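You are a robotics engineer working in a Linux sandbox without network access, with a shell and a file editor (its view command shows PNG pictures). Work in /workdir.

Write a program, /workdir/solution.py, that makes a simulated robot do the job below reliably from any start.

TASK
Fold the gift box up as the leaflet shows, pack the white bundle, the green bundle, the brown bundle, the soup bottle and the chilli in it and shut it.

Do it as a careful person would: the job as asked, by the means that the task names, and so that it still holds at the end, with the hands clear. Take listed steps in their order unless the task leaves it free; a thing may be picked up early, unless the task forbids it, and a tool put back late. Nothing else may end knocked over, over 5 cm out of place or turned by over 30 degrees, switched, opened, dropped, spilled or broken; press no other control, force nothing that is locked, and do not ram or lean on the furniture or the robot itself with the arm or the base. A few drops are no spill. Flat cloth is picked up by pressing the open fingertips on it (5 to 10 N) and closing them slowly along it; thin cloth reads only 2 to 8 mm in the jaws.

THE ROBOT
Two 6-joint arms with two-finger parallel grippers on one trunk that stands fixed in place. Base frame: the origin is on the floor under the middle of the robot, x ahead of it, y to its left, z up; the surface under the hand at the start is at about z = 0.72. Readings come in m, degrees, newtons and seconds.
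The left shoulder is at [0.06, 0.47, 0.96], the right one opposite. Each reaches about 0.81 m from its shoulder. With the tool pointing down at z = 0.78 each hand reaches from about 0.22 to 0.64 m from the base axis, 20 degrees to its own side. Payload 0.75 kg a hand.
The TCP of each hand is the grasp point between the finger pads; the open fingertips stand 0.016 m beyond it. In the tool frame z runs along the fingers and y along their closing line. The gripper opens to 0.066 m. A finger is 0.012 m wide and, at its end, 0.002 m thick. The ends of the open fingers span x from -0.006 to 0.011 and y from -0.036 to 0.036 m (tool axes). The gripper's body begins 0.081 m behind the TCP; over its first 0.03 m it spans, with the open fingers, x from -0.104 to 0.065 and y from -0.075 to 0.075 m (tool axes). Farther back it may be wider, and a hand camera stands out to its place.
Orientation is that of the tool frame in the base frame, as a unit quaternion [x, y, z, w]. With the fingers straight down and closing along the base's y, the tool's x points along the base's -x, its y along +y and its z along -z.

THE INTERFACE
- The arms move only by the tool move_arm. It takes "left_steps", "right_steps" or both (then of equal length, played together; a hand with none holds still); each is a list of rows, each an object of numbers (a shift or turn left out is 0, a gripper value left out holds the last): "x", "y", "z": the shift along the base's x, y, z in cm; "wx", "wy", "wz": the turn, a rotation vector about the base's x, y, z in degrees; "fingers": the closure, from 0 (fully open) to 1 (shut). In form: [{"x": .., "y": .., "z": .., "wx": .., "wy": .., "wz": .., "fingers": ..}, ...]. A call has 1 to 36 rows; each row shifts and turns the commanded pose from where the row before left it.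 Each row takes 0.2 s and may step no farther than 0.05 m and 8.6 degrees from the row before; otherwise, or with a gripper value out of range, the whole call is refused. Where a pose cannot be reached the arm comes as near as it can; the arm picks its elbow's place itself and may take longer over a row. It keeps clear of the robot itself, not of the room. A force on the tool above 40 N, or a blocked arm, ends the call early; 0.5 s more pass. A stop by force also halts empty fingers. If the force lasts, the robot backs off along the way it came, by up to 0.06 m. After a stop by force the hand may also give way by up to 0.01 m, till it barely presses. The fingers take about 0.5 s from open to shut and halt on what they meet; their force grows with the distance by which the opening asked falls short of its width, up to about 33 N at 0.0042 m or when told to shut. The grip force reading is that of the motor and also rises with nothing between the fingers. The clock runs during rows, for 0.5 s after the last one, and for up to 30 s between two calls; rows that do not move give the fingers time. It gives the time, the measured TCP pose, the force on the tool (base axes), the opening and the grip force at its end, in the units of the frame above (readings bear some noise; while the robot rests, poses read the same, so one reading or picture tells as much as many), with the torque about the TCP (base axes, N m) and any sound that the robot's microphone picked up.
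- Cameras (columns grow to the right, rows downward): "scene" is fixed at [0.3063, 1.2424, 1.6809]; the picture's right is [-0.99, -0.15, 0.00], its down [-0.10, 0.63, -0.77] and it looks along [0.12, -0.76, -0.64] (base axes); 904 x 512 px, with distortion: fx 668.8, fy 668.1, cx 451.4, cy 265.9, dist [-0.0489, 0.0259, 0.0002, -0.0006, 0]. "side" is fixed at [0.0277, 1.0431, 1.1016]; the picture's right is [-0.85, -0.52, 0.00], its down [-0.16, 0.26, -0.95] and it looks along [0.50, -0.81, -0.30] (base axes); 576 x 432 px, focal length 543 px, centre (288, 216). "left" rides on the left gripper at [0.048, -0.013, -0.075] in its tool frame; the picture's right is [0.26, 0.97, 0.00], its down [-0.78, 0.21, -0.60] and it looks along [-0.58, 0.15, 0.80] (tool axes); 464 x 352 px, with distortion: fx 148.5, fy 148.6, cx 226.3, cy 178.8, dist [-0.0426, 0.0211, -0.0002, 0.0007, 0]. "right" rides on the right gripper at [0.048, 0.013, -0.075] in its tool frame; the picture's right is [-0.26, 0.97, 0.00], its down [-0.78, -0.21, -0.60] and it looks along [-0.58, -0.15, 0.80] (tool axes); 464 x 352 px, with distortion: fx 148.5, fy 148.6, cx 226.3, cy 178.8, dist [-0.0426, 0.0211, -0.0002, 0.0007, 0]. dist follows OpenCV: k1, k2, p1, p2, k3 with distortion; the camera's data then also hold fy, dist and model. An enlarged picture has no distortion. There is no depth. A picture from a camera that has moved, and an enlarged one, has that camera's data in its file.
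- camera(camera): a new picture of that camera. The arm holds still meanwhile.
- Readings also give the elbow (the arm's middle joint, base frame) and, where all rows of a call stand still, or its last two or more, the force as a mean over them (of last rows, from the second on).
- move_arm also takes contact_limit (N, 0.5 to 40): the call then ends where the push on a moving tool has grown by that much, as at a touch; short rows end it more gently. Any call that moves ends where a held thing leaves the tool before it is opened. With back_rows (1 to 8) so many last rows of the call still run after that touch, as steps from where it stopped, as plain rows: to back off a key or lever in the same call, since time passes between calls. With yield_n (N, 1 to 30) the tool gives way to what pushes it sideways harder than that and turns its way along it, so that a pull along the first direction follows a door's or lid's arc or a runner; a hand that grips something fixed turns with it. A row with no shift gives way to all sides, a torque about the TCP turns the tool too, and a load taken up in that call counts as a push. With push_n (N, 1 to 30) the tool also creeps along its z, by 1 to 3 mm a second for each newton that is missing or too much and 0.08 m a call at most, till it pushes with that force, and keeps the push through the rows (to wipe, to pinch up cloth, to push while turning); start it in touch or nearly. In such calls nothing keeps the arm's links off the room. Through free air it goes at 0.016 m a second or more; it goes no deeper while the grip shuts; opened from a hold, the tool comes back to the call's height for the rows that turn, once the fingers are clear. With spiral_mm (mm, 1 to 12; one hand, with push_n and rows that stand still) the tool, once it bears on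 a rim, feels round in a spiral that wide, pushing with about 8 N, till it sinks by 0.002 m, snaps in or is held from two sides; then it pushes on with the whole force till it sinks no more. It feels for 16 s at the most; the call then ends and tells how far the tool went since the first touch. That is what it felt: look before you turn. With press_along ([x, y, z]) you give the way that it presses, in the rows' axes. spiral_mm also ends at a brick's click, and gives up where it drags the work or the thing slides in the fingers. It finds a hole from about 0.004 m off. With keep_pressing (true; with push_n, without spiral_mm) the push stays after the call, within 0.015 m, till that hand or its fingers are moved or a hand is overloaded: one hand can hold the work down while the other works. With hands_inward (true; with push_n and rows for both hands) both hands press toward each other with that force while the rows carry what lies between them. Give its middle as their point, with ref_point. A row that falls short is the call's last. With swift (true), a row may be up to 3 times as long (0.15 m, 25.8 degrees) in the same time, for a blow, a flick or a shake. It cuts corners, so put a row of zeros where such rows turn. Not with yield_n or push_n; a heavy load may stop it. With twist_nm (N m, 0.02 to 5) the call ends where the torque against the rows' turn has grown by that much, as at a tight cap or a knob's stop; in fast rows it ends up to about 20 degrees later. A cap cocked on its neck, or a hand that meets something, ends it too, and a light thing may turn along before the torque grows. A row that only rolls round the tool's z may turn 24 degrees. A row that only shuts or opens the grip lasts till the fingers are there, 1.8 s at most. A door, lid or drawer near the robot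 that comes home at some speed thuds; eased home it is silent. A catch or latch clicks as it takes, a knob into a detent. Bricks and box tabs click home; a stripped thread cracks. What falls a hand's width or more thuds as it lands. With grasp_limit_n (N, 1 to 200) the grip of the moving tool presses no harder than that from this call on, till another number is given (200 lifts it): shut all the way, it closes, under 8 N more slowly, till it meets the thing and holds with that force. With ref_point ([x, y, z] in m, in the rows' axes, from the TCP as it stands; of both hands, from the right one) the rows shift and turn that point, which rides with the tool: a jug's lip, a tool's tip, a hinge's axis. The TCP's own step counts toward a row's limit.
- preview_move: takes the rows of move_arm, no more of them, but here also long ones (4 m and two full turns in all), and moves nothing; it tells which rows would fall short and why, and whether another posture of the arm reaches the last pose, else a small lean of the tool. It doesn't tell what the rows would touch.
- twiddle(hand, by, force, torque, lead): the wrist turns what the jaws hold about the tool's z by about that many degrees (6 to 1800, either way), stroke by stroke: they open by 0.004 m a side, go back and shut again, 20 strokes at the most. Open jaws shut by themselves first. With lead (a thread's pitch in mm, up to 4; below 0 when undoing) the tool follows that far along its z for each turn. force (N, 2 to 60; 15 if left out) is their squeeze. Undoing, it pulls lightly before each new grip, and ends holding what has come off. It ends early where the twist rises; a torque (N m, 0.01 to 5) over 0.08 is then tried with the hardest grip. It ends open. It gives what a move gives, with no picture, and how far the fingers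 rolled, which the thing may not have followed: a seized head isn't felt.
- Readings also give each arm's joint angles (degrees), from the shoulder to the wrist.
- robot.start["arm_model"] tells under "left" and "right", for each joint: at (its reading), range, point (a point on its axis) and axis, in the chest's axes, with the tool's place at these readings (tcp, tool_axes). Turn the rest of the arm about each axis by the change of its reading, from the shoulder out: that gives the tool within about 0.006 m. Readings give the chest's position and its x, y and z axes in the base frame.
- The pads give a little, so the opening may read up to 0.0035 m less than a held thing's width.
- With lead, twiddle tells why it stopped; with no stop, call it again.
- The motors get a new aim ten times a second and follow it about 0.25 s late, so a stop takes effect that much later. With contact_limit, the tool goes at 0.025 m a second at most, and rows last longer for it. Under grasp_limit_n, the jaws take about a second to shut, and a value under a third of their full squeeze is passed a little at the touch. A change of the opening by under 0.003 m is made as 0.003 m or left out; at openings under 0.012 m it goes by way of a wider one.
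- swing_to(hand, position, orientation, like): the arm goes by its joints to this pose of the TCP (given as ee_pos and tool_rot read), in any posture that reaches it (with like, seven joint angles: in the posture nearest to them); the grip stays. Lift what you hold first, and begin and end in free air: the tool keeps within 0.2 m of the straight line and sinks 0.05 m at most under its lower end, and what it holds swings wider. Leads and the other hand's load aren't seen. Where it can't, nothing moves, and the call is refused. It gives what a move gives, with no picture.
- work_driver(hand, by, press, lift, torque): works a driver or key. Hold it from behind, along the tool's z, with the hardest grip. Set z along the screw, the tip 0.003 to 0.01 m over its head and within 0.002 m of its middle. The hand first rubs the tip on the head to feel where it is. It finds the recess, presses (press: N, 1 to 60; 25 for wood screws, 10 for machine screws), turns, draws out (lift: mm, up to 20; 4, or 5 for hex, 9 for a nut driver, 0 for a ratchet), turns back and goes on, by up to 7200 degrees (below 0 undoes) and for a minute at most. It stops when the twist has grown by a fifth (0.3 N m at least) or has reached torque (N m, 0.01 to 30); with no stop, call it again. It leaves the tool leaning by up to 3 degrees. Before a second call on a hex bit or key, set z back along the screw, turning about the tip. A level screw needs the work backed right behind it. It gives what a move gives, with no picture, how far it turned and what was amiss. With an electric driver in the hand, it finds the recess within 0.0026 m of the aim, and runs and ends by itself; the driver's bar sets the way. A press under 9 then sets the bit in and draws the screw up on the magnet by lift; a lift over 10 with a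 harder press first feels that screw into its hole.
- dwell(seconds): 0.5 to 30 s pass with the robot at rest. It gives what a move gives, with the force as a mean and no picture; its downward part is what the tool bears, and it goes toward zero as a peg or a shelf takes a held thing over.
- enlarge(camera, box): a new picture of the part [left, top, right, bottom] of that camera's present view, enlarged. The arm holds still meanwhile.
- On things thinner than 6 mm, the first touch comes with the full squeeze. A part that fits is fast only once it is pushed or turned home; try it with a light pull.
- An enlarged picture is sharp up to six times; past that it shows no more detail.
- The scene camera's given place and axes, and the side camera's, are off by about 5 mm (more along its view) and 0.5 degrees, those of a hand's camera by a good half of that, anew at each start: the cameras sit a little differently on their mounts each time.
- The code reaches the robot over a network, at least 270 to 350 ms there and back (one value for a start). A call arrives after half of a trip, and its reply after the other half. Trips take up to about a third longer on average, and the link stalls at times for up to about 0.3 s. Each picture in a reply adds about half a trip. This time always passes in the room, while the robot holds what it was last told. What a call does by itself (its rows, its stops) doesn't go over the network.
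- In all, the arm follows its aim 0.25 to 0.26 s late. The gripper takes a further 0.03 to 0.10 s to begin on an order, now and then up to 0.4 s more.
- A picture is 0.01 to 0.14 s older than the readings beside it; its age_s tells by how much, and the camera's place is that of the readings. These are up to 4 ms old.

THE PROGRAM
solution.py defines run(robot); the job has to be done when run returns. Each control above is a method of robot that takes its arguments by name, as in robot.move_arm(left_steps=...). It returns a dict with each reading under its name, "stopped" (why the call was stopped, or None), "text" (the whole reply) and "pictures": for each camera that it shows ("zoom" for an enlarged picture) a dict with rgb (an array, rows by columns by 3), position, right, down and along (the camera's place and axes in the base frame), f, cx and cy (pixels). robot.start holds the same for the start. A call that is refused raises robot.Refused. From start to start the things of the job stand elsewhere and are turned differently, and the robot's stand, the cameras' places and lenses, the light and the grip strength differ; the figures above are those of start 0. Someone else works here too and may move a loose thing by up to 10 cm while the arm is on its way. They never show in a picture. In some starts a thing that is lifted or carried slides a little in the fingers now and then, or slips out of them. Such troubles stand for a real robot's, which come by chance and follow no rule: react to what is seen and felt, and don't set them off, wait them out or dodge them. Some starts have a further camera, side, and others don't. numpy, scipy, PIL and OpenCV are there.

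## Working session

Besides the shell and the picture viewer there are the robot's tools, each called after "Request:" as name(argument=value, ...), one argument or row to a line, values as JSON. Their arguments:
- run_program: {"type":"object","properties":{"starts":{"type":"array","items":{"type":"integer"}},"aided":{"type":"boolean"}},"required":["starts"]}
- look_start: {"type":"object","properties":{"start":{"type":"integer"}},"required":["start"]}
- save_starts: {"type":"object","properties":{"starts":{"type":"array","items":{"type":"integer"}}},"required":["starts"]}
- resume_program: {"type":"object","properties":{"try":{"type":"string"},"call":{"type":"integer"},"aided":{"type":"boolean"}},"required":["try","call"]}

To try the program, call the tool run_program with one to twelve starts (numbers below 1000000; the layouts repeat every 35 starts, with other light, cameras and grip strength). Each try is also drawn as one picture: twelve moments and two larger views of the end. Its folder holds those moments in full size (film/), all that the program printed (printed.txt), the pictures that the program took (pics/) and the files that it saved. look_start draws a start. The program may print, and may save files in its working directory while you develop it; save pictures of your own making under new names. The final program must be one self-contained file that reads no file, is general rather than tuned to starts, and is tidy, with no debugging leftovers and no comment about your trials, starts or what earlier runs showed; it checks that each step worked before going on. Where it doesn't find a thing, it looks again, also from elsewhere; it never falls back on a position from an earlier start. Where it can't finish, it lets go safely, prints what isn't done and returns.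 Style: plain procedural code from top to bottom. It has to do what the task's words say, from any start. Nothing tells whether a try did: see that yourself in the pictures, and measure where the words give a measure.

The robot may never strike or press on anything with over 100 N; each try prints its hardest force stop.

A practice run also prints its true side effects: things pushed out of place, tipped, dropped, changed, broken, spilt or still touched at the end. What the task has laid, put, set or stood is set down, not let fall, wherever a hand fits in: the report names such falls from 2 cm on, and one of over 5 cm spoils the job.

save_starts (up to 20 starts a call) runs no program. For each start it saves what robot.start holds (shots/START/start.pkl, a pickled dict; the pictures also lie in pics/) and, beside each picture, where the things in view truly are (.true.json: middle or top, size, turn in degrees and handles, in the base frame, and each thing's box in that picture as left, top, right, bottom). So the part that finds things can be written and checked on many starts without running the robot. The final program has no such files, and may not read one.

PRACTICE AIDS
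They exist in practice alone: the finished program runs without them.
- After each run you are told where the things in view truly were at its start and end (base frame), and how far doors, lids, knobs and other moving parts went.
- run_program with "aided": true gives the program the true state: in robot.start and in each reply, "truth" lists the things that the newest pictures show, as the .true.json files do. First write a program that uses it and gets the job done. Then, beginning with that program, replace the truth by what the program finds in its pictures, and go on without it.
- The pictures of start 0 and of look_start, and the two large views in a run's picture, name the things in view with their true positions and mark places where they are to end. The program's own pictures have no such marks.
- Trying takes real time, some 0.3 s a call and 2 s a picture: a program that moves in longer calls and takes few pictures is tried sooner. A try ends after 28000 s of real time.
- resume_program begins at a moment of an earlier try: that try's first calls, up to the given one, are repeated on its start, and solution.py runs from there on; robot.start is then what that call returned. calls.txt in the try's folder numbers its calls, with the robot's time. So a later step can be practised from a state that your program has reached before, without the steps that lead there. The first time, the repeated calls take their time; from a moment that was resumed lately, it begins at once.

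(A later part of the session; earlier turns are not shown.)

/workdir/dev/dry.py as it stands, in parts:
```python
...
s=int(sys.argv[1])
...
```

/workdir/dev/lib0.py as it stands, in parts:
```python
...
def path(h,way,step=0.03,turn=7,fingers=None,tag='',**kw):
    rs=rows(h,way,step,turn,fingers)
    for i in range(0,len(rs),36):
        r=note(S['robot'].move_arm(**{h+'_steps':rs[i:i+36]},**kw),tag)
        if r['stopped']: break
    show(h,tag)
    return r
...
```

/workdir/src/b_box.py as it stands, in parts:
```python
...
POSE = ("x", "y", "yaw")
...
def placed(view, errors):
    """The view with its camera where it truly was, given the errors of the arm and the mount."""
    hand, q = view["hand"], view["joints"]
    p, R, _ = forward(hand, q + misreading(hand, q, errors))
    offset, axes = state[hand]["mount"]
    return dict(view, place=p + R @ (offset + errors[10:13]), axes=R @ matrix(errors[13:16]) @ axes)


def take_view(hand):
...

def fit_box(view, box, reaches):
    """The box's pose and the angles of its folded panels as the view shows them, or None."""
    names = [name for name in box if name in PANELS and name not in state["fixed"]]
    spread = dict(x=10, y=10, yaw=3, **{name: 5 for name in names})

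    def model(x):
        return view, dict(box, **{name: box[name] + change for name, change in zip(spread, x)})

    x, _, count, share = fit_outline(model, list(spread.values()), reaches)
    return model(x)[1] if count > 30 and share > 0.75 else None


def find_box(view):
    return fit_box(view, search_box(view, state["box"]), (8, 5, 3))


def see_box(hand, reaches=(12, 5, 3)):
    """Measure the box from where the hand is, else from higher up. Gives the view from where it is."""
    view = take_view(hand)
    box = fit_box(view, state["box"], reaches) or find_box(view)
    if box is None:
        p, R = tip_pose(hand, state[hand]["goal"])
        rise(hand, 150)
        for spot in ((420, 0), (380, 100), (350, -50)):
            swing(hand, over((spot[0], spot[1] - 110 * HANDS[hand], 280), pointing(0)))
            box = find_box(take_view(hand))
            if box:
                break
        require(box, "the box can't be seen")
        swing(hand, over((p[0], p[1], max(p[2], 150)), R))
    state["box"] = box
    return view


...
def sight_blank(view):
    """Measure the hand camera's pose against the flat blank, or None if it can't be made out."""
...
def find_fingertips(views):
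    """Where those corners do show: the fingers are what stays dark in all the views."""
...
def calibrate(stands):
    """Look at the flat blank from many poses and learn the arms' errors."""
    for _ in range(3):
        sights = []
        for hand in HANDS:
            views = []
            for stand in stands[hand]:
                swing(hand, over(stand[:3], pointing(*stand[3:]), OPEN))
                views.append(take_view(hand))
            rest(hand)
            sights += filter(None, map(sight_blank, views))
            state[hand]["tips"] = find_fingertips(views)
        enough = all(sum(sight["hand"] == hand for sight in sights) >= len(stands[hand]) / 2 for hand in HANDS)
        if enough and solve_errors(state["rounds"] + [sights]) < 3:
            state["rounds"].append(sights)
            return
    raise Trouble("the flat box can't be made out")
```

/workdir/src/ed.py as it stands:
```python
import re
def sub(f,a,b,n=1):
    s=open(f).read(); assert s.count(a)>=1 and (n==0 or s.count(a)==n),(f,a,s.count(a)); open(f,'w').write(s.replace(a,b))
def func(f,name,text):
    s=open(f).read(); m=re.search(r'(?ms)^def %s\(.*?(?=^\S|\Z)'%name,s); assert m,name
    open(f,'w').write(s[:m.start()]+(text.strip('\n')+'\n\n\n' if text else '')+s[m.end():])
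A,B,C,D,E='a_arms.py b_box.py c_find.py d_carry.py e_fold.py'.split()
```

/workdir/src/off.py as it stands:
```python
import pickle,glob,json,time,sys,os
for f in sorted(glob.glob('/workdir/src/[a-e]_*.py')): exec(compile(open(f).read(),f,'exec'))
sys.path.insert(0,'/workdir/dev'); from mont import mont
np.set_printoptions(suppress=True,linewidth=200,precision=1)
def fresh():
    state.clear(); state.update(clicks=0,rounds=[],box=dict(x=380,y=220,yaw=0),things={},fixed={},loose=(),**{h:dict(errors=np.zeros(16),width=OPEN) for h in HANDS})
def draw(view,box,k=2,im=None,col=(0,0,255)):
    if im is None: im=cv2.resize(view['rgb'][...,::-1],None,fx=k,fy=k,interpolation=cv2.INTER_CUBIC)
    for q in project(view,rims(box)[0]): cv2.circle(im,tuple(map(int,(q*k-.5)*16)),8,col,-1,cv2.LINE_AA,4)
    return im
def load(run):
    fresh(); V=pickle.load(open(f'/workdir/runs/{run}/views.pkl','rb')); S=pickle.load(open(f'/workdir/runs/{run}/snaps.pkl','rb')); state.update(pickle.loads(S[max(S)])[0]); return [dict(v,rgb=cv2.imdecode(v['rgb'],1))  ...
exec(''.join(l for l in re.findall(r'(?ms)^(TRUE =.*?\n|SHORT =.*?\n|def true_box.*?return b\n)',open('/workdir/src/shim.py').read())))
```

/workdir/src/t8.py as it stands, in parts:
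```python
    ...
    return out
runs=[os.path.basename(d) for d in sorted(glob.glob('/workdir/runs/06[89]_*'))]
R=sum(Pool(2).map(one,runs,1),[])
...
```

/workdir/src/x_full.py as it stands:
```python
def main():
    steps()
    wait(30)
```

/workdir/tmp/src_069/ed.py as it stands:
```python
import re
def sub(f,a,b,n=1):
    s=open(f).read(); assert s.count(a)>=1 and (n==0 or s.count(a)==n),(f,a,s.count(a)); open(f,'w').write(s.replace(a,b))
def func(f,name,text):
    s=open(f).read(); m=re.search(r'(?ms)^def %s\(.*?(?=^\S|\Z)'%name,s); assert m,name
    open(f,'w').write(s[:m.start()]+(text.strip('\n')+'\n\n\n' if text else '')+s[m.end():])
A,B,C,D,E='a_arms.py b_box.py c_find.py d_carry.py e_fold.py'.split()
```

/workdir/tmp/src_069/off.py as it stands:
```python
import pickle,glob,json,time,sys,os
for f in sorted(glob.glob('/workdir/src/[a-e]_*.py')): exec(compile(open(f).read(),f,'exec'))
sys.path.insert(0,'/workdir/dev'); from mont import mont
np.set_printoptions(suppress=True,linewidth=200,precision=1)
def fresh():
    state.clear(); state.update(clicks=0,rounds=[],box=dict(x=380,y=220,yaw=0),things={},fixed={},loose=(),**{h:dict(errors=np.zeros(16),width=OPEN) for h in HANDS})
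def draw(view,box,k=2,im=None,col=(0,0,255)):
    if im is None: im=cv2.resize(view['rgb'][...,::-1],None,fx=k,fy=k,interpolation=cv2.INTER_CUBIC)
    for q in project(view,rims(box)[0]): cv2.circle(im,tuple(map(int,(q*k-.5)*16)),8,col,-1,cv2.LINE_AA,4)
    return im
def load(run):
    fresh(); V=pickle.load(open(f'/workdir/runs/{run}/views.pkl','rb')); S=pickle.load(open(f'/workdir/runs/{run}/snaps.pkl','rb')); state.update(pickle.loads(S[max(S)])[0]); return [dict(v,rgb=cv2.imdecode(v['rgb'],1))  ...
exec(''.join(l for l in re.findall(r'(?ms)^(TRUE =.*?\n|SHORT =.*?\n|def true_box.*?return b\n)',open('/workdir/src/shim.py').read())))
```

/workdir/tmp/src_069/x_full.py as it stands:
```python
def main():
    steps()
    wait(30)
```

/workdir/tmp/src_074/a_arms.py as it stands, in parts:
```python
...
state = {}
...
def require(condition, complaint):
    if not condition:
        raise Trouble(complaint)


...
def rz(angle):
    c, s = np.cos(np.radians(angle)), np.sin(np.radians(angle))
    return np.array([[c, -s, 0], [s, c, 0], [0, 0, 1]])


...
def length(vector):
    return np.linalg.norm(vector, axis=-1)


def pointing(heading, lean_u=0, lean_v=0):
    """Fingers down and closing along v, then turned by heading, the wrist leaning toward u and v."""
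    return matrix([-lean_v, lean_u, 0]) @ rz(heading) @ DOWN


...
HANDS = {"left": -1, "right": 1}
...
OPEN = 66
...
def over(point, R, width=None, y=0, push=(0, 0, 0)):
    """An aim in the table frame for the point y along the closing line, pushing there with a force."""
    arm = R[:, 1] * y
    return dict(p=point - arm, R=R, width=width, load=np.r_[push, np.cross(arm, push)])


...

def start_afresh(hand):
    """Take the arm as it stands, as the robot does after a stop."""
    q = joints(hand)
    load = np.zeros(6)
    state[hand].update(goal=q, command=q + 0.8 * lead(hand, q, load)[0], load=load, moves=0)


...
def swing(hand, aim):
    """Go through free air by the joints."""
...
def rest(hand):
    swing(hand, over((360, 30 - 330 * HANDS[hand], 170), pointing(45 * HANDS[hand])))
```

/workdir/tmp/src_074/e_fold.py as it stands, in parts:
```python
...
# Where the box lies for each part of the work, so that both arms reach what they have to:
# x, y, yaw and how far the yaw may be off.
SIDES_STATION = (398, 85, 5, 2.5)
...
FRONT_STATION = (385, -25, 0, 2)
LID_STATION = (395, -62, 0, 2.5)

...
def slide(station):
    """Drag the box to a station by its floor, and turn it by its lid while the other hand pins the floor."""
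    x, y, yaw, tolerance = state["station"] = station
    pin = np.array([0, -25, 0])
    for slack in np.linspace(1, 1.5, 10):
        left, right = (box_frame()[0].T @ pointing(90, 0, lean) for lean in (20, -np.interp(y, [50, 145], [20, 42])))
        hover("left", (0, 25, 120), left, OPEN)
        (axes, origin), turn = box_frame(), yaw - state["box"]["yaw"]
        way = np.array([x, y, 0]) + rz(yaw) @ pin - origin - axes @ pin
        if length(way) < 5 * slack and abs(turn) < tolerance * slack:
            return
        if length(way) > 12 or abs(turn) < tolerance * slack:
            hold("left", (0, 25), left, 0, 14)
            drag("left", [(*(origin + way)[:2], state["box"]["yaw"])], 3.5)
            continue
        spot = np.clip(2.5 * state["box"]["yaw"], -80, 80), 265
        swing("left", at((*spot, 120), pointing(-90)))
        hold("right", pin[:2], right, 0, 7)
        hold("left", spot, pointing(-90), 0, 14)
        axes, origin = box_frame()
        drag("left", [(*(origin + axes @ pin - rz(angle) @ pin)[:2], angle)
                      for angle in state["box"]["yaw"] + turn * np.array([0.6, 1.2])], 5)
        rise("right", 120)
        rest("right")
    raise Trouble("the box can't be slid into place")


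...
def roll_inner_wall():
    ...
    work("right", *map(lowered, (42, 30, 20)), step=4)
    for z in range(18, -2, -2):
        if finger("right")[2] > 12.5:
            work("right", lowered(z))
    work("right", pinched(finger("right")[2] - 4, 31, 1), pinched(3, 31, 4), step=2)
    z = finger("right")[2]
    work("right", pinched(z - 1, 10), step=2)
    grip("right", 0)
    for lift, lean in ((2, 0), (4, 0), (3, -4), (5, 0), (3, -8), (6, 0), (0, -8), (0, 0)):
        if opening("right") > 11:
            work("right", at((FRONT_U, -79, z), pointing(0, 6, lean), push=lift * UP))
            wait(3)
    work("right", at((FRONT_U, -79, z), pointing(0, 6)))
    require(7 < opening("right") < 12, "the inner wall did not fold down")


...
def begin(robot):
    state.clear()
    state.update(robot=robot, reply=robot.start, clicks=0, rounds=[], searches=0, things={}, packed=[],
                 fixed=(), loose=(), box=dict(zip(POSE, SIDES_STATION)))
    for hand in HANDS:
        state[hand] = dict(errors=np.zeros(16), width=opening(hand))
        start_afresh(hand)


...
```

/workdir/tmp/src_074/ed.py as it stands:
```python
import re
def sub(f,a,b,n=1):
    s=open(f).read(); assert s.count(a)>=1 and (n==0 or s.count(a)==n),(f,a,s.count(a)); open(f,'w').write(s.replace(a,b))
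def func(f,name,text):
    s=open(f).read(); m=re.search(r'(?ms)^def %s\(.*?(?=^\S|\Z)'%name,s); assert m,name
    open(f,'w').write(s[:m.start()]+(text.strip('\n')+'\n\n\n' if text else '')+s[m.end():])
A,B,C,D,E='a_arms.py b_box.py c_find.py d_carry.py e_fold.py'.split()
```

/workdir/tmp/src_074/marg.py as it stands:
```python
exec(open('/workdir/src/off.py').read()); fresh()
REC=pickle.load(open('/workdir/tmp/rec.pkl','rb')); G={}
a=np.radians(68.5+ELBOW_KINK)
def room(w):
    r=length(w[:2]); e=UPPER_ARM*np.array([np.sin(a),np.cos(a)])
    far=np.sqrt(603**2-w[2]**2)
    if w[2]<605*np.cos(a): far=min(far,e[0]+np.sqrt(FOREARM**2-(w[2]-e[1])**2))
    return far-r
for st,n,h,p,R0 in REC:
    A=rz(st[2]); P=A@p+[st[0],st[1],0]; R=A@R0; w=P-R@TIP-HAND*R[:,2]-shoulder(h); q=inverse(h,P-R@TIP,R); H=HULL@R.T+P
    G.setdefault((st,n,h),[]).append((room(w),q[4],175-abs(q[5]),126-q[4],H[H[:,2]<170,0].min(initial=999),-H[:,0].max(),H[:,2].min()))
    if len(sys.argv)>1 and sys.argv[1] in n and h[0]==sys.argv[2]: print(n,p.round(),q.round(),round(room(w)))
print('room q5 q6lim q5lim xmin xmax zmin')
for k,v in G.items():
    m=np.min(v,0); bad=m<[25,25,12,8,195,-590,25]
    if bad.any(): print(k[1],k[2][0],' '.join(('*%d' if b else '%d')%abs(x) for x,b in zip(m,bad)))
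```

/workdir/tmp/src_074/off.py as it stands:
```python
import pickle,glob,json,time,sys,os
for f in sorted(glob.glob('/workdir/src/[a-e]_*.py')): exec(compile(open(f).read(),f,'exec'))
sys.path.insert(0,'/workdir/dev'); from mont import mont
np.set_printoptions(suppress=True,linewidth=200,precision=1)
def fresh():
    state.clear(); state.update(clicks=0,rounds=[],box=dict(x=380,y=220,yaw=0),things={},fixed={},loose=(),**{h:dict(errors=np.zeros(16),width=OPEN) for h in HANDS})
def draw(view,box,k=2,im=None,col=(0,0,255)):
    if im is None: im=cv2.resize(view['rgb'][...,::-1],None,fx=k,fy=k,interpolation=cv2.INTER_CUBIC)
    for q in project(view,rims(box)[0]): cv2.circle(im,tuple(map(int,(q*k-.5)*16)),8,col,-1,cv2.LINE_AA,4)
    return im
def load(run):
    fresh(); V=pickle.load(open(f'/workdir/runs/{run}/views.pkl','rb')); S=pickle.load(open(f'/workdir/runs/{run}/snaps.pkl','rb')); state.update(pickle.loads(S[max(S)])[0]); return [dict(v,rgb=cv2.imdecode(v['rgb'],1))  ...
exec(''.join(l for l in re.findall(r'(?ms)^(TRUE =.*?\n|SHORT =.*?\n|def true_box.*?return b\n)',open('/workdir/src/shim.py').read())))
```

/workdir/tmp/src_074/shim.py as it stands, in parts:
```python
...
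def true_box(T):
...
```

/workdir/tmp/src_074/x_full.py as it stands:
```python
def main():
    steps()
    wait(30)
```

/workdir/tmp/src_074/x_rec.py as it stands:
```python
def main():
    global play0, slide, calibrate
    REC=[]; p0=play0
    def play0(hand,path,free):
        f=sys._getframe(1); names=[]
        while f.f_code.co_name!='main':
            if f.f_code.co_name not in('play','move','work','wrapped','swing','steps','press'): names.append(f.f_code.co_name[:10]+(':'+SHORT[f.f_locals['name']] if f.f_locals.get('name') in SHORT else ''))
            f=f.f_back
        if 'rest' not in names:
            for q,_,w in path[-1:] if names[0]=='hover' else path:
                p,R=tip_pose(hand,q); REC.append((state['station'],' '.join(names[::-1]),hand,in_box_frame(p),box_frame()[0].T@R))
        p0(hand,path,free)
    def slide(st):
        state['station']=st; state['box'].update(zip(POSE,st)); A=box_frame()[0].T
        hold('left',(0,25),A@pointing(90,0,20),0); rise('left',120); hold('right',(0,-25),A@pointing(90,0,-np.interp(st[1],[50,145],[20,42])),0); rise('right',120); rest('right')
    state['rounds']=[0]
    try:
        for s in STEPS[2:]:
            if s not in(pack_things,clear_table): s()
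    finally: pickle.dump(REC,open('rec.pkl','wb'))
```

```bash
cd /workdir/src && cat > /tmp/e.py <<'EOF'
exec(open('ed.py').read())
sub(B,'''def fit_box(view, box, reaches):''','''def fit_box(view, box, reaches, least=20):''')
sub(B,'''if count > 30 and share > 0.75''','''if count > least and share > 0.75''')
sub(B,'''state["box"]), (8, 5, 3))''','''state["box"]), (8, 5, 3), 50)''')
sub(B,'''((420, 0), (380, 100), (350, -50))''','''((380, 100), (420, 0), (350, -50))''')
sub(B,'''        enough = all(''','''        places = np.array([(sight["box"]["x"], sight["box"]["y"]) for sight in sights])
        sights = [sight for sight, place in zip(sights, places) if length(place - np.median(places, 0)) < 80]
        enough = all(''')
sub(A,'''            start_afresh(hand)
            if free and not''','''            start_afresh(hand)
            if "robot's body" in reply["text"]:
                state["standoff"] = min(state["standoff"] + 8, 16)
            if free and not''')
sub(E,'''LID_STATION = (395,''','''LID_STATION = (402,''')
sub(E,'''# x, y, yaw and how far the yaw may be off.''','''# x, y, yaw and how far the yaw may be off. A standoff is added to x once an arm has come too near the trunk.''')
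sub(E,'''np.array([x, y, 0]) + rz(yaw) @ pin''','''np.array([x + state["standoff"], y, 0]) + rz(yaw) @ pin''')
sub(E,'''rounds=[], searches=0,''','''rounds=[], searches=0, standoff=0,''')
sub(E,'''in ((2, 0), (4, 0), (3, -4), (5, 0), (3, -8), (6, 0), (0, -8), (0, 0)):''','''in itertools.product((2, 4, 0, 3, 5, 0, 6, 0), (0, -8)):''')
EOF
python3 /tmp/e.py; ./mk x_rec.py; python3 dry.py 9; python3 marg.py | grep -v "^pry\|raise_side"; ./mk x_full.py; P=TROUBLE python3 dry.py 0 1 2 3 4 5 6 7 8 9 10 11 12 13 14 15 16 17 18 19 | cut -c1-100
cat > t9.py <<'EOF'
exec(open('/workdir/src/off.py').read())
for run in sys.argv[1:]:
    V=[v for v in load(run) if 'calib' in v['tag']]
    for v in V:
        state['box']=v['prior']; state['loose']=(); s=sight_blank(v)
        print(v['n'],v['hand'][0],s and (s['count'],np.round([s['box'][k] for k in POSE]).tolist()),end='; ')
    print()
EOF
python3 t9.py 069_start17 069_start3 | sed 's/np.int64//g'
```

```text
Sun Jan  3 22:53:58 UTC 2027
9 DONE 415 t964 {'x': 399, 'y': 111, 'yaw': 15, 'Fr': 0, 'To': 0, 'In': 0, 'Ba': 0, 'FS': 0, 'FFE': 0, 'NS': 0, 'NBE': 0, 'NFE': 0}
room q5 q6lim q5lim xmin xmax zmin
turn_front twist_ear:FFE r *22 61 61 53 383 574 126
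raise_wing pry:FW hover l 41 77 116 48 999 *602 188
raise_wing pry:FW l *16 25 114 51 379 *612 50
raise_wing pry:NW l 120 26 112 51 *191 424 50
raise_wing hold r *20 39 38 77 286 437 34
raise_wing:NW fold_up:NW push_over:NW l 194 *22 47 82 211 449 80
raise_wing:FW fold_up:FW push_over:FW l 73 38 60 65 354 *592 80
raise_wing:FW rise r *20 39 36 73 287 437 34
shut_lid push_lid_o l 131 50 104 55 336 522 *16
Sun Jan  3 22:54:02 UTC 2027

0 DONE 689 t1466 {'x': 428, 'y': 296, 'yaw': -25, 'Fr': 0, 'To': 0, 'In': 0, 'Ba': 0, 'FS': 0, 'FBE'

1 DONE 688 t1454 {'x': 391, 'y': 119, 'yaw': 34, 'Fr': 0, 'To': 0, 'In': 0, 'Ba': 0, 'FS': 0, 'FFE':

2 DONE 650 t1373 {'x': 309, 'y': 153, 'yaw': 11, 'Fr': 0, 'To': 0, 'In': 0, 'Ba': 0, 'FS': 0, 'FBE':

3 DONE 666 t1402 {'x': 444, 'y': 152, 'yaw': 18, 'Fr': 0, 'To': 0, 'In': 0, 'Ba': 0, 'FS': 0, 'FBE':

4 DONE 643 t1351 {'x': 382, 'y': 235, 'yaw': 6, 'Fr': 0, 'To': 0, 'In': 0, 'Ba': 0, 'FS': 0, 'FFE': 

5 DONE 688 t1457 {'x': 365, 'y': 239, 'yaw': -19, 'Fr': 0, 'To': 0, 'In': 0, 'Ba': 0, 'FS': 0, 'FBE'

6 DONE 675 t1422 {'x': 362, 'y': 225, 'yaw': 11, 'Fr': 0, 'To': 0, 'In': 0, 'Ba': 0, 'FS': 0, 'FFE':

7 DONE 664 t1394 {'x': 378, 'y': 171, 'yaw': -6, 'Fr': 0, 'To': 0, 'In': 0, 'Ba': 0, 'FS': 0, 'FBE':

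8 DONE 674 t1438 {'x': 403, 'y': 135, 'yaw': -14, 'Fr': 0, 'To': 0, 'In': 0, 'Ba': 0, 'FS': 0, 'FFE'

9 DONE 635 t1339 {'x': 399, 'y': 111, 'yaw': 15, 'Fr': 0, 'To': 0, 'In': 0, 'Ba': 0, 'FS': 0, 'FFE':

10 DONE 706 t1501 {'x': 427, 'y': 309, 'yaw': 25, 'Fr': 0, 'To': 0, 'In': 0, 'Ba': 0, 'FS': 0, 'FFE'

11 DONE 656 t1394 {'x': 418, 'y': 134, 'yaw': -30, 'Fr': 0, 'To': 0, 'In': 0, 'Ba': 0, 'FS': 0, 'FBE

12 DONE 667 t1405 {'x': 347, 'y': 157, 'yaw': 0, 'Fr': 0, 'To': 0, 'In': 0, 'Ba': 0, 'FS': 0, 'FFE':

13 DONE 684 t1447 {'x': 381, 'y': 266, 'yaw': 14, 'Fr': 0, 'To': 0, 'In': 0, 'Ba': 0, 'FS': 0, 'FFE'

14 DONE 690 t1465 {'x': 360, 'y': 316, 'yaw': 21, 'Fr': 0, 'To': 0, 'In': 0, 'Ba': 0, 'FS': 0, 'FFE'

15 DONE 643 t1358 {'x': 420, 'y': 267, 'yaw': 4, 'Fr': 0, 'To': 0, 'In': 0, 'Ba': 0, 'FS': 0, 'FFE':

16 DONE 687 t1460 {'x': 383, 'y': 340, 'yaw': 12, 'Fr': 0, 'To': 0, 'In': 0, 'Ba': 0, 'FS': 0, 'FBE'

17 DONE 671 t1418 {'x': 376, 'y': 231, 'yaw': 26, 'Fr': 0, 'To': 0, 'In': 0, 'Ba': 0, 'FS': 0, 'FFE'

18 DONE 656 t1391 {'x': 366, 'y': 159, 'yaw': 23, 'Fr': 0, 'To': 0, 'In': 0, 'Ba': 0, 'FS': 0, 'FFE'

19 DONE 684 t1445 {'x': 350, 'y': 230, 'yaw': 16, 'Fr': 0, 'To': 0, 'In': 0, 'Ba': 0, 'FS': 0, 'FBE'
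4 l ((217), [364.0, 260.0, 26.0]); 7 l ((124), [360.0, 252.0, 26.0]); 10 l ((147), [368.0, 268.0, 24.0]); 13 l ((117), [364.0, 252.0, 24.0]); 16 l ((169), [364.0, 244.0, 24.0]); 19 l ((138), [372.0, 272.0, 26.0]); 23 r ((222), [368.0, 208.0, 30.0]); 26 r None; 29 r ((193), [356.0, 216.0, 32.0]); 32 r ((76), [376.0, 136.0, 34.0]); 35 r ((168), [388.0, 148.0, 34.0]); 38 r None; 42 l ((219), [368.0, 260.0, 26.0]); 45 l ((124), [356.0, 252.0, 28.0]); 48 l ((149), [368.0, 264.0, 26.0]); 51 l ((116), [364.0, 252.0, 24.0]); 54 l ((170), [364.0, 244.0, 24.0]); 57 l ((135), [372.0, 272.0, 26.0]); 61 r ((221), [368.0, 208.0, 30.0]); 64 r None; 67 r ((193), [360.0, 216.0, 30.0]); 70 r ((71), [376.0, 136.0, 34.0]); 73 r ((167), [388.0, 148.0, 34.0]); 76 r None; 234 l ((168), [395.0, 84.0, 7.0]); 237 l ((104), [395.0, 84.0, 7.0]); 240 l ((128), [395.0, 84.0, 7.0]); 243 l ((198), [395.0, 84.0, 7.0]); 246 l ((94), [392.0, 84.0, 6.0]); 249 l ((124), [395.0, 84.0, 7.0]); 252 l ((103), [395.0, 84.0, 7.0]); 255 l ((128), [396.0, 84.0, 6.0]); 258 l ((242), [395.0, 84.0, 7.0]); 261 l ((179), [395.0, 84.0, 7.0]); 264 l ((145), [395.0, 84.0, 7.0]); 267 l ((170), [395.0, 84.0, 7.0]); 271 r ((118), [395.0, 84.0, 7.0]); 274 r ((217), [395.0, 84.0, 7.0]); 277 r ((225), [395.0, 84.0, 7.0]); 280 r ((166), [395.0, 84.0, 7.0]); 283 r ((128), [395.0, 84.0, 7.0]); 286 r ((161), [395.0, 84.0, 7.0]); 289 r ((148), [395.0, 84.0, 7.0]); 292 r ((75), [395.0, 84.0, 7.0]); 295 r None; 298 r ((82), [396.0, 84.0, 6.0]); 301 r ((133), [395.0, 84.0, 7.0]); 304 r ((102), [395.0, 84.0, 7.0]); 
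4 l ((235), [444.0, 184.0, 12.0]); 7 l ((160), [440.0, 176.0, 12.0]); 10 l ((188), [412.0, 164.0, 10.0]); 13 l ((138), [424.0, 176.0, 8.0]); 16 l ((199), [444.0, 156.0, 12.0]); 19 l ((154), [440.0, 208.0, 10.0]); 23 r ((238), [456.0, 148.0, 20.0]); 26 r ((168), [448.0, 156.0, 20.0]); 29 r ((211), [444.0, 156.0, 18.0]); 32 r ((191), [448.0, 128.0, 20.0]); 35 r ((194), [460.0, 124.0, 20.0]); 38 r ((140), [460.0, 128.0, 22.0]); 214 l ((118), [397.0, 84.0, 6.0]); 217 l ((99), [397.0, 84.0, 6.0]); 220 l ((87), [397.0, 84.0, 6.0]); 223 l ((164), [397.0, 84.0, 6.0]); 226 l ((104), [397.0, 84.0, 6.0]); 229 l ((124), [397.0, 84.0, 6.0]); 232 l ((102), [397.0, 84.0, 6.0]); 235 l ((132), [397.0, 84.0, 6.0]); 238 l ((189), [397.0, 84.0, 6.0]); 241 l ((120), [397.0, 84.0, 6.0]); 244 l ((72), [397.0, 84.0, 6.0]); 247 l ((122), [397.0, 84.0, 6.0]); 251 r ((87), [397.0, 84.0, 6.0]); 254 r ((189), [397.0, 84.0, 6.0]); 257 r ((207), [397.0, 84.0, 6.0]); 260 r ((149), [397.0, 84.0, 6.0]); 263 r ((133), [397.0, 84.0, 6.0]); 266 r ((164), [397.0, 84.0, 6.0]); 269 r ((155), [397.0, 84.0, 6.0]); 272 r ((76), [397.0, 84.0, 6.0]); 275 r None; 278 r ((66), [400.0, 84.0, 6.0]); 281 r ((81), [397.0, 84.0, 6.0]); 284 r ((87), [397.0, 84.0, 6.0]); 288 l ((117), [404.0, 80.0, 4.0]); 291 l ((111), [406.0, 78.0, 5.0]); 294 l ((86), [406.0, 78.0, 5.0]); 297 l ((165), [406.0, 78.0, 5.0]); 300 l ((101), [406.0, 78.0, 5.0]); 303 l ((154), [406.0, 78.0, 5.0]); 306 l ((103), [406.0, 78.0, 5.0]); 309 l ((138), [406.0, 78.0, 5.0]); 312 l ((187), [406.0, 78.0, 5.0]); 315 l ((136), [406.0, 78.0, 5.0]); 318 l ((66), [406.0, 78.0, 5.0]); 321 l ((123), [406.0, 78.0, 5.0]); 325 r ((77), [388.0, 76.0, 2.0]); 328 r ((184), [406.0, 78.0, 5.0]); 331 r ((206), [406.0, 78.0, 5.0]); 334 r ((135), [406.0, 78.0, 5.0]); 337 r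 ((139), [404.0, 76.0, 6.0]); 340 r ((160), [406.0, 78.0, 5.0]); 343 r ((152), [406.0, 78.0, 5.0]); 346 r ((81), [406.0, 78.0, 5.0]); 349 r None; 352 r ((61), [406.0, 78.0, 5.0]); 355 r ((82), [406.0, 78.0, 5.0]); 358 r ((89), [406.0, 78.0, 5.0]); 
```

```bash
cd /workdir/src && cat > /tmp/e.py <<'EOF'
exec(open('ed.py').read())
func(B,'calibrate','''
def learn_errors(views):
    """Fit the errors to the views twice, as the blank is made out better once they are roughly known."""
    for reach in (200, 40):
        sights = list(filter(None, (sight_blank(placed(view, state[view["hand"]]["errors"])) for view in views)))
        places = np.array([(sight["box"]["x"], sight["box"]["y"]) for sight in sights])
        sights = [sight for sight, place in zip(sights, places) if length(place - np.median(places, 0)) < reach]
        require(sights, "the flat box can't be seen")
        left_over = solve_errors(state["rounds"] + [sights])
    enough = all(sum(sight["hand"] == hand for sight in sights) >= len(views) / 4 for hand in HANDS)
    require(enough and left_over < 3, "the flat box can't be made out")
    state["rounds"].append(sights)


def calibrate(stands):
    """Look at the flat blank from many poses and learn the arms' errors."""
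    views = {hand: [] for hand in HANDS}
    for hand in HANDS:
        for stand in stands[hand]:
            swing(hand, over(stand[:3], pointing(*stand[3:]), OPEN))
            views[hand].append(take_view(hand))
        rest(hand)
        state[hand]["tips"] = find_fingertips(views[hand])
    learn_errors(views["left"] + views["right"])
''')
EOF
python3 /tmp/e.py
cat > t9.py <<'EOF'
exec(open('/workdir/src/off.py').read())
from multiprocessing import Pool
cv2.setNumThreads(1)
def one(run):
    global solve_errors
    V=[v for v in load(run) if 'calib' in v['tag']]
    old={h:state[h]['errors'] for h in HANDS}
    for h in HANDS: state[h]['errors']=np.zeros(16)
    state.update(rounds=[],loose=(),fixed=(),box=V[0]['prior']); o=run[4:]
    s0=solve_errors; L=[]
    def solve_errors(r): x=s0(r); L.append('%.1f/%d'%(x,len(r[-1]))); return x
    for W in (V[:12],V[-24:])[:1+(len(V)>24)]:
        t0=time.time()
        if state['rounds']: state['box']=W[0]['prior']
        try: learn_errors(W)
        except Trouble as e: L.append('TROUBLE')
        t=true_box(W[-1]['truth']); L.append('[%.0f %.0f] %.0fs |'%(state['box']['x']-t['x'],state['box']['y']-t['y'],time.time()-t0))
    solve_errors=s0
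    return ' '.join([o]+L+[str(state[h]['errors'][:6].round()) for h in HANDS]).replace('.','. ').replace('. ','.').replace('  ',' ')
print('\n'.join(Pool(2).map(one,[os.path.basename(d) for d in sorted(glob.glob('/workdir/runs/06[89]_*'))],1)))
EOF
time OMP_NUM_THREADS=1 python3 t9.py
```

```text
start1 1.0/12 0.5/12 [1 1] 12s | 0.9/23 1.0/23 [0 -1] 27s | [-1. 0. -0. 2. 1. -0.] [ 2. -0. -0. -5. -1. -2.]
start11 1.8/12 1.8/12 [1 2] 12s | 1.4/23 1.4/23 [1 1] 26s | [-0. 0. -0. -1. 1. -1.] [ 1. -0. -0. -2. -1. -4.]
start12 1.0/12 1.0/12 [-4 3] 13s | 1.0/23 1.0/23 [-3 0] 26s | [-1. 0. -0. 1. 2. 3.] [-0. -1. 0. 1. -0. -5.]
start13 1.2/12 1.1/12 [8 -6] 12s | 1.2/23 1.2/23 [5 -8] 26s | [ 1. 0. -0. 1. -3. 2.] [ 1. -0. -0. -5. 1. -1.]
start14 1.2/12 1.2/12 [6 -1] 12s | 1.5/23 1.5/23 [7 -5] 26s | [ 0. 0. -0. 2. -3. -1.] [-1. -1. 1. 0. 0. -0.]
start15 1.4/12 1.1/12 [3 6] 12s | [-0. 1. -0. -2. 1. -1.] [ 2. 0. -1. -4. -3. 1.]
start3 1.4/12 1.4/12 [8 -8] 12s | [-0. 0. -0. 3. -3. 3.] [-2. -0. 0. 3. 1. -1.]
start6 1.4/12 1.7/12 [9 -1] 12s | 1.6/23 1.6/23 [6 -1] 26s | [ 2. 0. -0. -4. -2. -1.] [ 0. 0. -1. -2. -1. 1.]
start10 2.1/12 1.7/12 [2 3] 12s | 1.2/24 1.3/24 [-31 -232] 28s | [ 1. 0. 0. -2. -1. 4.] [-2. -1. 0. 4. 1. 3.]
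start15 1.7/12 1.1/12 [4 6] 14s | 1.3/23 1.3/23 [4 4] 37s | [-0. 0. -0. -3. 1. -1.] [ 2. 0. -0. -3. -3. 1.]
start16 1.2/12 1.0/12 [-1 5] 15s | 0.9/23 0.9/23 [-0 1] 36s | [ 1. -0. 0. -2. 0. -6.] [-2. -2. 1. 4. -1. -4.]
start17 3.6/10 0.8/12 [13 1] 16s | 1.5/23 1.5/23 [13 0] 36s | [-1. -0. 0. 1. -4. -2.] [-2. -1. 0. 5. -2. 1.]
start18 1.0/12 0.9/12 [4 -2] 15s | 1.1/23 1.1/23 [2 -5] 35s | [ 1. 0. -0. -0. -2. -1.] [-2. -1. 1. 1. 2. -2.]
start19 1.7/12 1.8/12 [1 4] 17s | 1.5/23 1.5/23 [5 0] 33s | [-1. -0. 0. 1. -1. 4.] [ 0. -1. 0. 0. -1. -1.]
start3 1.1/12 1.3/12 [8 -8] 18s | 1.2/23 1.2/23 [7 -7] 36s | [-0. -0. -0. 3. -3. 3.] [-2. -1. 1. 3. 1. -1.]
start35 1.6/12 1.5/12 [3 -4] 18s | 1.3/23 1.3/23 [-1 -3] 28s | [ 2. 0. -0. -4. -0. 4.] [-1. -1. 0. 2. 2. 1.]
start37 1.2/12 1.3/12 [3 -1] 13s | 1.5/23 1.4/23 [4 -3] 28s | [ 0. 1. -1. 0. -0. -2.] [-1. -1. 0. 1. 0. -0.]
start39 1.3/12 1.3/12 [7 -2] 13s | 1.3/23 1.3/23 [5 -2] 27s | [ 1. 0. -0. -3. -2. 2.] [ 0. 0. -1. -2. -0. 2.]
start40 1.5/12 1.0/12 [-5 -0] 12s | 1.0/23 1.0/23 [-4 -2] 28s | [ 2. 0. -0. -3. 1. -2.] [-1. -0. 0. 1. 3. 1.]
start9 1.0/12 0.9/12 [3 2] 13s | 1.2/23 1.2/23 [3 -2] 27s | [-0. -1. 0. 1. -1. -0.] [-1. -1. 0. 1. 0. 4.]
real	7m0.440s
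user	13m25.532s
sys	0m1.117s
```

```bash
cd /workdir/src && ./mk x_full.py && P=TROUBLE python3 dry.py 3 17 | cut -c1-60; df -h /workdir | tail -1; du -sh /workdir/runs
```

```text
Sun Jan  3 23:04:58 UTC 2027

3 DONE 666 t1402 {'x': 444, 'y': 152, 'yaw': 18, 'Fr': 0, 'T

17 DONE 671 t1418 {'x': 376, 'y': 231, 'yaw': 26, 'Fr': 0, '
/dev/vda        252G  4.1G   78G   5% /
2.6G	/workdir/runs
```

Request:
run_program(
  starts=[3,15,17,36,38,41,42,43,46,47,48,49],
  aided=true,
)

```text
start 3: the program ran to its end; ended at 1865 s after 784 calls; force stops 0; side effects: none; picture: runs/075_start3/film.png
truly, at the start (base frame, m): gift box middle [0.444, 0.152, 0.721], turned 18.0 degrees; white bundle middle [0.369, -0.107, 0.73], turned 6.0 degrees; gift box inside top [0.443, 0.154, 0.723], turned 18.0 degrees; green bundle middle [0.427, -0.221, 0.73], turned 30.0 degrees; brown bundle middle [0.512, -0.362, 0.73], turned 178.0 degrees; soup bottle middle [0.59, -0.063, 0.732], turned -156.0 degrees; chilli middle [0.703, -0.207, 0.733], turned 43.0 degrees; gift box left side middle [0.322, 0.113, 0.721], turned to 0.0 degrees (shut 90.0, open 0.0); gift box back wall middle [0.411, 0.255, 0.721], turned to -0.0 degrees (shut 90.0, open 0.0); gift box left back ear middle [0.29, 0.216, 0.721], turned to 0.0 degrees (shut 90.0, open 0.0); gift box front wall middle [0.477, 0.049, 0.721], turned to -0.0 degrees (shut 90.0, open 0.0); gift box left front ear middle [0.354, 0.011, 0.721], turned to -0.0 degrees (shut 90.0, open 0.0); gift box wall top middle [0.486, 0.02, 0.721], turned to -0.0 degrees (shut 90.0, open 0.0); gift box inner wall middle [0.495, -0.008, 0.721], turned to -0.0 degrees (shut 90.0, open 0.0); gift box right side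 middle [0.566, 0.191, 0.721], turned to 0.0 degrees (shut 90.0, open 0.0); gift box right back ear middle [0.534, 0.293, 0.721], turned to 0.0 degrees (shut 90.0, open 0.0)
truly, at the end (base frame, m): gift box middle [0.395, -0.053, 0.721], turned 2.0 degrees; white bundle middle [0.397, -0.105, 0.734], turned -177.0 degrees; gift box inside top [0.395, -0.051, 0.723], turned 2.0 degrees; green bundle middle [0.397, -0.073, 0.733], turned -178.0 degrees; brown bundle middle [0.396, -0.042, 0.733], turned -178.0 degrees; soup bottle middle [0.424, -0.004, 0.735], turned 3.0 degrees; chilli middle [0.341, -0.002, 0.736], turned 13.0 degrees; gift box wall top middle [0.398, -0.131, 0.775], turned to 85.5 degrees (shut 90.0, open 0.0); gift box front wall middle [0.398, -0.134, 0.748], turned to 89.5 degrees (shut 90.0, open 0.0); gift box left front ear middle [0.325, -0.133, 0.748], turned to 89.6 degrees (shut 90.0, open 0.0); gift box inner wall middle [0.398, -0.127, 0.749], turned to 93.7 degrees (shut 90.0, open 0.0); gift box lid flap middle [0.397, -0.123, 0.746], turned to 87.1 degrees (shut 90.0, open 0.0); gift box right front ear middle [0.47, -0.128, 0.748], turned to 89.6 degrees (shut 90.0, open 0.0); gift box lid middle [0.395, -0.047, 0.771], turned to 93.0 degrees (shut 90.0, open 0.0); gift box left lid wing middle [0.299, -0.053, 0.751], turned to 93.2 degrees (shut 90.0, open 0.0); gift box left side middle [0.293, -0.056, 0.748], turned to 89.5 degrees (shut 90.0, open 0.0)
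truly, parts that move: gift box left side turns from 90 (shut) to 0 (open) degrees: 0 at the start, 0 to 156.8 on the way, 89.5 at the end; gift box back wall turns from 90 (shut) to 0 (open) degrees: -0 at the start, -0.3 to 90.5 on the way, 89.4 at the end; gift box left back ear turns from 90 (shut) to 0 (open) degrees: 0 at the start, -65.4 to 156.3 on the way, 89.6 at the end; gift box front wall turns from 90 (shut) to 0 (open) degrees: -0 at the start, -0.1 to 90.6 on the way, 89.5 at the end; gift box left front ear turns from 90 (shut) to 0 (open) degrees: -0 at the start, -65.4 to 154.7 on the way, 89.6 at the end; gift box wall top turns from 90 (shut) to 0 (open) degrees: -0 at the start, -0.1 to 97.9 on the way, 85.5 at the end; gift box inner wall turns from 90 (shut) to 0 (open) degrees: -0 at the start, -0 to 108.8 on the way, 93.7 at the end; gift box right side turns from 90 (shut) to 0 (open) degrees: 0 at the start, 0 to 160.3 on the way, 89.5 at the end

start 15: the program ran to its end; ended at 2054 s after 857 calls; force stops 0; side effects: none; picture: runs/075_start15/film.png
truly, at the start (base frame, m): gift box middle [0.42, 0.267, 0.721], turned 4.0 degrees; white bundle middle [0.402, -0.018, 0.73], turned -1.0 degrees; gift box inside top [0.42, 0.269, 0.723], turned 4.0 degrees; green bundle middle [0.333, -0.115, 0.73], turned 10.0 degrees; brown bundle middle [0.437, -0.28, 0.73], turned 95.0 degrees; soup bottle middle [0.552, -0.156, 0.732], turned 3.0 degrees; chilli middle [0.533, 0.023, 0.733], turned 29.0 degrees; gift box front wall middle [0.427, 0.159, 0.721], turned to -0.0 degrees (shut 90.0, open 0.0); gift box left front ear middle [0.3, 0.151, 0.721], turned to -0.0 degrees (shut 90.0, open 0.0); gift box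 left side middle [0.292, 0.258, 0.721], turned to 0.0 degrees (shut 90.0, open 0.0); gift box wall top middle [0.429, 0.129, 0.721], turned to -0.0 degrees (shut 90.0, open 0.0); gift box inner wall middle [0.431, 0.1, 0.721], turned to -0.0 degrees (shut 90.0, open 0.0); gift box back wall middle [0.412, 0.375, 0.721], turned to -0.0 degrees (shut 90.0, open 0.0); gift box left back ear middle [0.285, 0.366, 0.721], turned to 0.0 degrees (shut 90.0, open 0.0); gift box right front ear middle [0.555, 0.169, 0.721], turned to -0.0 degrees (shut 90.0, open 0.0); gift box right side middle [0.548, 0.276, 0.721], turned to 0.0 degrees (shut 90.0, open 0.0)
truly, at the end (base frame, m): gift box middle [0.395, -0.066, 0.721], turned -1.0 degrees; white bundle middle [0.393, -0.111, 0.733], turned -2.0 degrees; green bundle middle [0.389, -0.082, 0.733], turned 179.0 degrees; brown bundle middle [0.392, -0.054, 0.733], turned 178.0 degrees; soup bottle middle [0.426, -0.02, 0.735], turned -180.0 degrees; chilli middle [0.343, -0.011, 0.736], turned 148.0 degrees; gift box wall top middle [0.393, -0.145, 0.775], turned to 81.2 degrees (shut 90.0, open 0.0); gift box front wall middle [0.393, -0.148, 0.748], turned to 89.5 degrees (shut 90.0, open 0.0); gift box left front ear middle [0.321, -0.143, 0.748], turned to 89.6 degrees (shut 90.0, open 0.0); gift box inner wall middle [0.393, -0.141, 0.749], turned to 97.9 degrees (shut 90.0, open 0.0); gift box lid flap middle [0.393, -0.136, 0.747], turned to 86.4 degrees (shut 90.0, open 0.0); gift box right front ear middle [0.466, -0.146, 0.748], turned to 89.6 degrees (shut 90.0, open 0.0); gift box lid middle [0.395, -0.06, 0.772], turned to 93.5 degrees (shut 90.0, open 0.0); gift box left side middle [0.293, -0.064, 0.748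], turned to 89.6 degrees (shut 90.0, open 0.0); gift box left lid wing middle [0.299, -0.06, 0.751], turned to 91.2 degrees (shut 90.0, open 0.0); gift box right lid wing middle [0.492, -0.064, 0.751], turned to 91.6 degrees (shut 90.0, open 0.0)
truly, parts that move: gift box front wall turns from 90 (shut) to 0 (open) degrees: -0 at the start, -0.1 to 90.5 on the way, 89.5 at the end; gift box left front ear turns from 90 (shut) to 0 (open) degrees: -0 at the start, -55.8 to 154.2 on the way, 89.6 at the end; gift box left side turns from 90 (shut) to 0 (open) degrees: 0 at the start, 0 to 153.9 on the way, 89.6 at the end; gift box wall top turns from 90 (shut) to 0 (open) degrees: -0 at the start, -0.3 to 97.7 on the way, 81.2 at the end; gift box inner wall turns from 90 (shut) to 0 (open) degrees: -0 at the start, -0 to 109.4 on the way, 97.9 at the end; gift box back wall turns from 90 (shut) to 0 (open) degrees: -0 at the start, -0.4 to 90.5 on the way, 88.4 at the end; gift box left back ear turns from 90 (shut) to 0 (open) degrees: 0 at the start, -55.8 to 154 on the way, 89.5 at the end; gift box right front ear turns from 90 (shut) to 0 (open) degrees: -0 at the start, -77.1 to 156 on the way, 89.6 at the end

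start 17: the program ran to its end; ended at 1975 s after 860 calls; force stops 0; side effects: none; picture: runs/075_start17/film.png
truly, at the start (base frame, m): gift box middle [0.376, 0.231, 0.721], turned 26.0 degrees; white bundle middle [0.331, -0.019, 0.73], turned 8.0 degrees; gift box inside top [0.376, 0.233, 0.723], turned 26.0 degrees; green bundle middle [0.417, -0.127, 0.73], turned -3.0 degrees; brown bundle middle [0.39, -0.185, 0.73], turned 1.0 degrees; soup bottle middle [0.378, -0.313, 0.732], turned -53.0 degrees; chilli middle [0.548, -0.279, 0.733], turned 20.0 degrees; gift box front wall middle [0.423, 0.134, 0.721], turned to -0.0 degrees (shut 90.0, open 0.0); gift box wall top middle [0.436, 0.107, 0.721], turned to -0.0 degrees (shut 90.0, open 0.0); gift box inner wall middle [0.449, 0.08, 0.721], turned to -0.0 degrees (shut 90.0, open 0.0); gift box left front ear middle [0.308, 0.079, 0.721], turned to -0.0 degrees (shut 90.0, open 0.0); gift box left side middle [0.261, 0.176, 0.721], turned to 0.0 degrees (shut 90.0, open 0.0); gift box right front ear middle [0.538, 0.19, 0.721], turned to -0.0 degrees (shut 90.0, open 0.0); gift box right side middle [0.492, 0.287, 0.721], turned to 0.0 degrees (shut 90.0, open 0.0); gift box back wall middle [0.329, 0.329, 0.721], turned to -0.0 degrees (shut 90.0, open 0.0); gift box left back ear middle [0.214, 0.273, 0.721], turned to 0.0 degrees (shut 90.0, open 0.0)
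truly, at the end (base frame, m): gift box middle [0.399, -0.068, 0.721], turned 4.0 degrees; white bundle middle [0.401, -0.117, 0.733], turned -175.0 degrees; gift box inside top [0.399, -0.067, 0.723], turned 4.0 degrees; green bundle middle [0.401, -0.085, 0.733], turned 5.0 degrees; brown bundle middle [0.399, -0.057, 0.733], turned -176.0 degrees; soup bottle middle [0.422, -0.019, 0.735], turned 4.0 degrees; chilli middle [0.342, -0.02, 0.736], turned 84.0 degrees; gift box wall top middle [0.405, -0.147, 0.775], turned to 79.6 degrees (shut 90.0, open 0.0); gift box left front ear middle [0.333, -0.152, 0.748], turned to 89.6 degrees (shut 90.0, open 0.0); gift box front wall middle [0.405, -0.15, 0.748], turned to 89.6 degrees (shut 90.0, open 0.0); gift box inner wall middle [0.405, -0.143, 0.75], turned to 99.5 degrees (shut 90.0, open 0.0); gift box lid flap middle [0.404, -0.14, 0.749], turned to 89.2 degrees (shut 90.0, open 0.0); gift box right front ear middle [0.477, -0.141, 0.748], turned to 89.6 degrees (shut 90.0, open 0.0); gift box lid middle [0.398, -0.064, 0.773], turned to 91.1 degrees (shut 90.0, open 0.0); gift box left lid wing middle [0.303, -0.074, 0.752], turned to 92.5 degrees (shut 90.0, open 0.0); gift box left side middle [0.297, -0.076, 0.748], turned to 89.4 degrees (shut 90.0, open 0.0)
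truly, parts that move: gift box front wall turns from 90 (shut) to 0 (open) degrees: -0 at the start, -0.1 to 90.6 on the way, 89.6 at the end; gift box wall top turns from 90 (shut) to 0 (open) degrees: -0 at the start, -0 to 80 on the way, 79.6 at the end; gift box inner wall turns from 90 (shut) to 0 (open) degrees: -0 at the start, -0 to 138.7 on the way, 99.5 at the end; gift box left front ear turns from 90 (shut) to 0 (open) degrees: -0 at the start, -69.4 to 155.5 on the way, 89.6 at the end; gift box left side turns from 90 (shut) to 0 (open) degrees: 0 at the start, 0 to 158 on the way, 89.4 at the end; gift box right front ear turns from 90 (shut) to 0 (open) degrees: -0 at the start, -76.7 to 152.7 on the way, 89.6 at the end; gift box right side turns from 90 (shut) to 0 (open) degrees: 0 at the start, 0 to 160.4 on the way, 89.3 at the end; gift box back wall turns from 90 (shut) to 0 (open) degrees: -0 at the start, -0.6 to 90.5 on the way, 90.3 at the end

start 36: the program ran to its end; ended at 1976 s after 829 calls; force stops 0; side effects: none; picture: runs/075_start36/film.png
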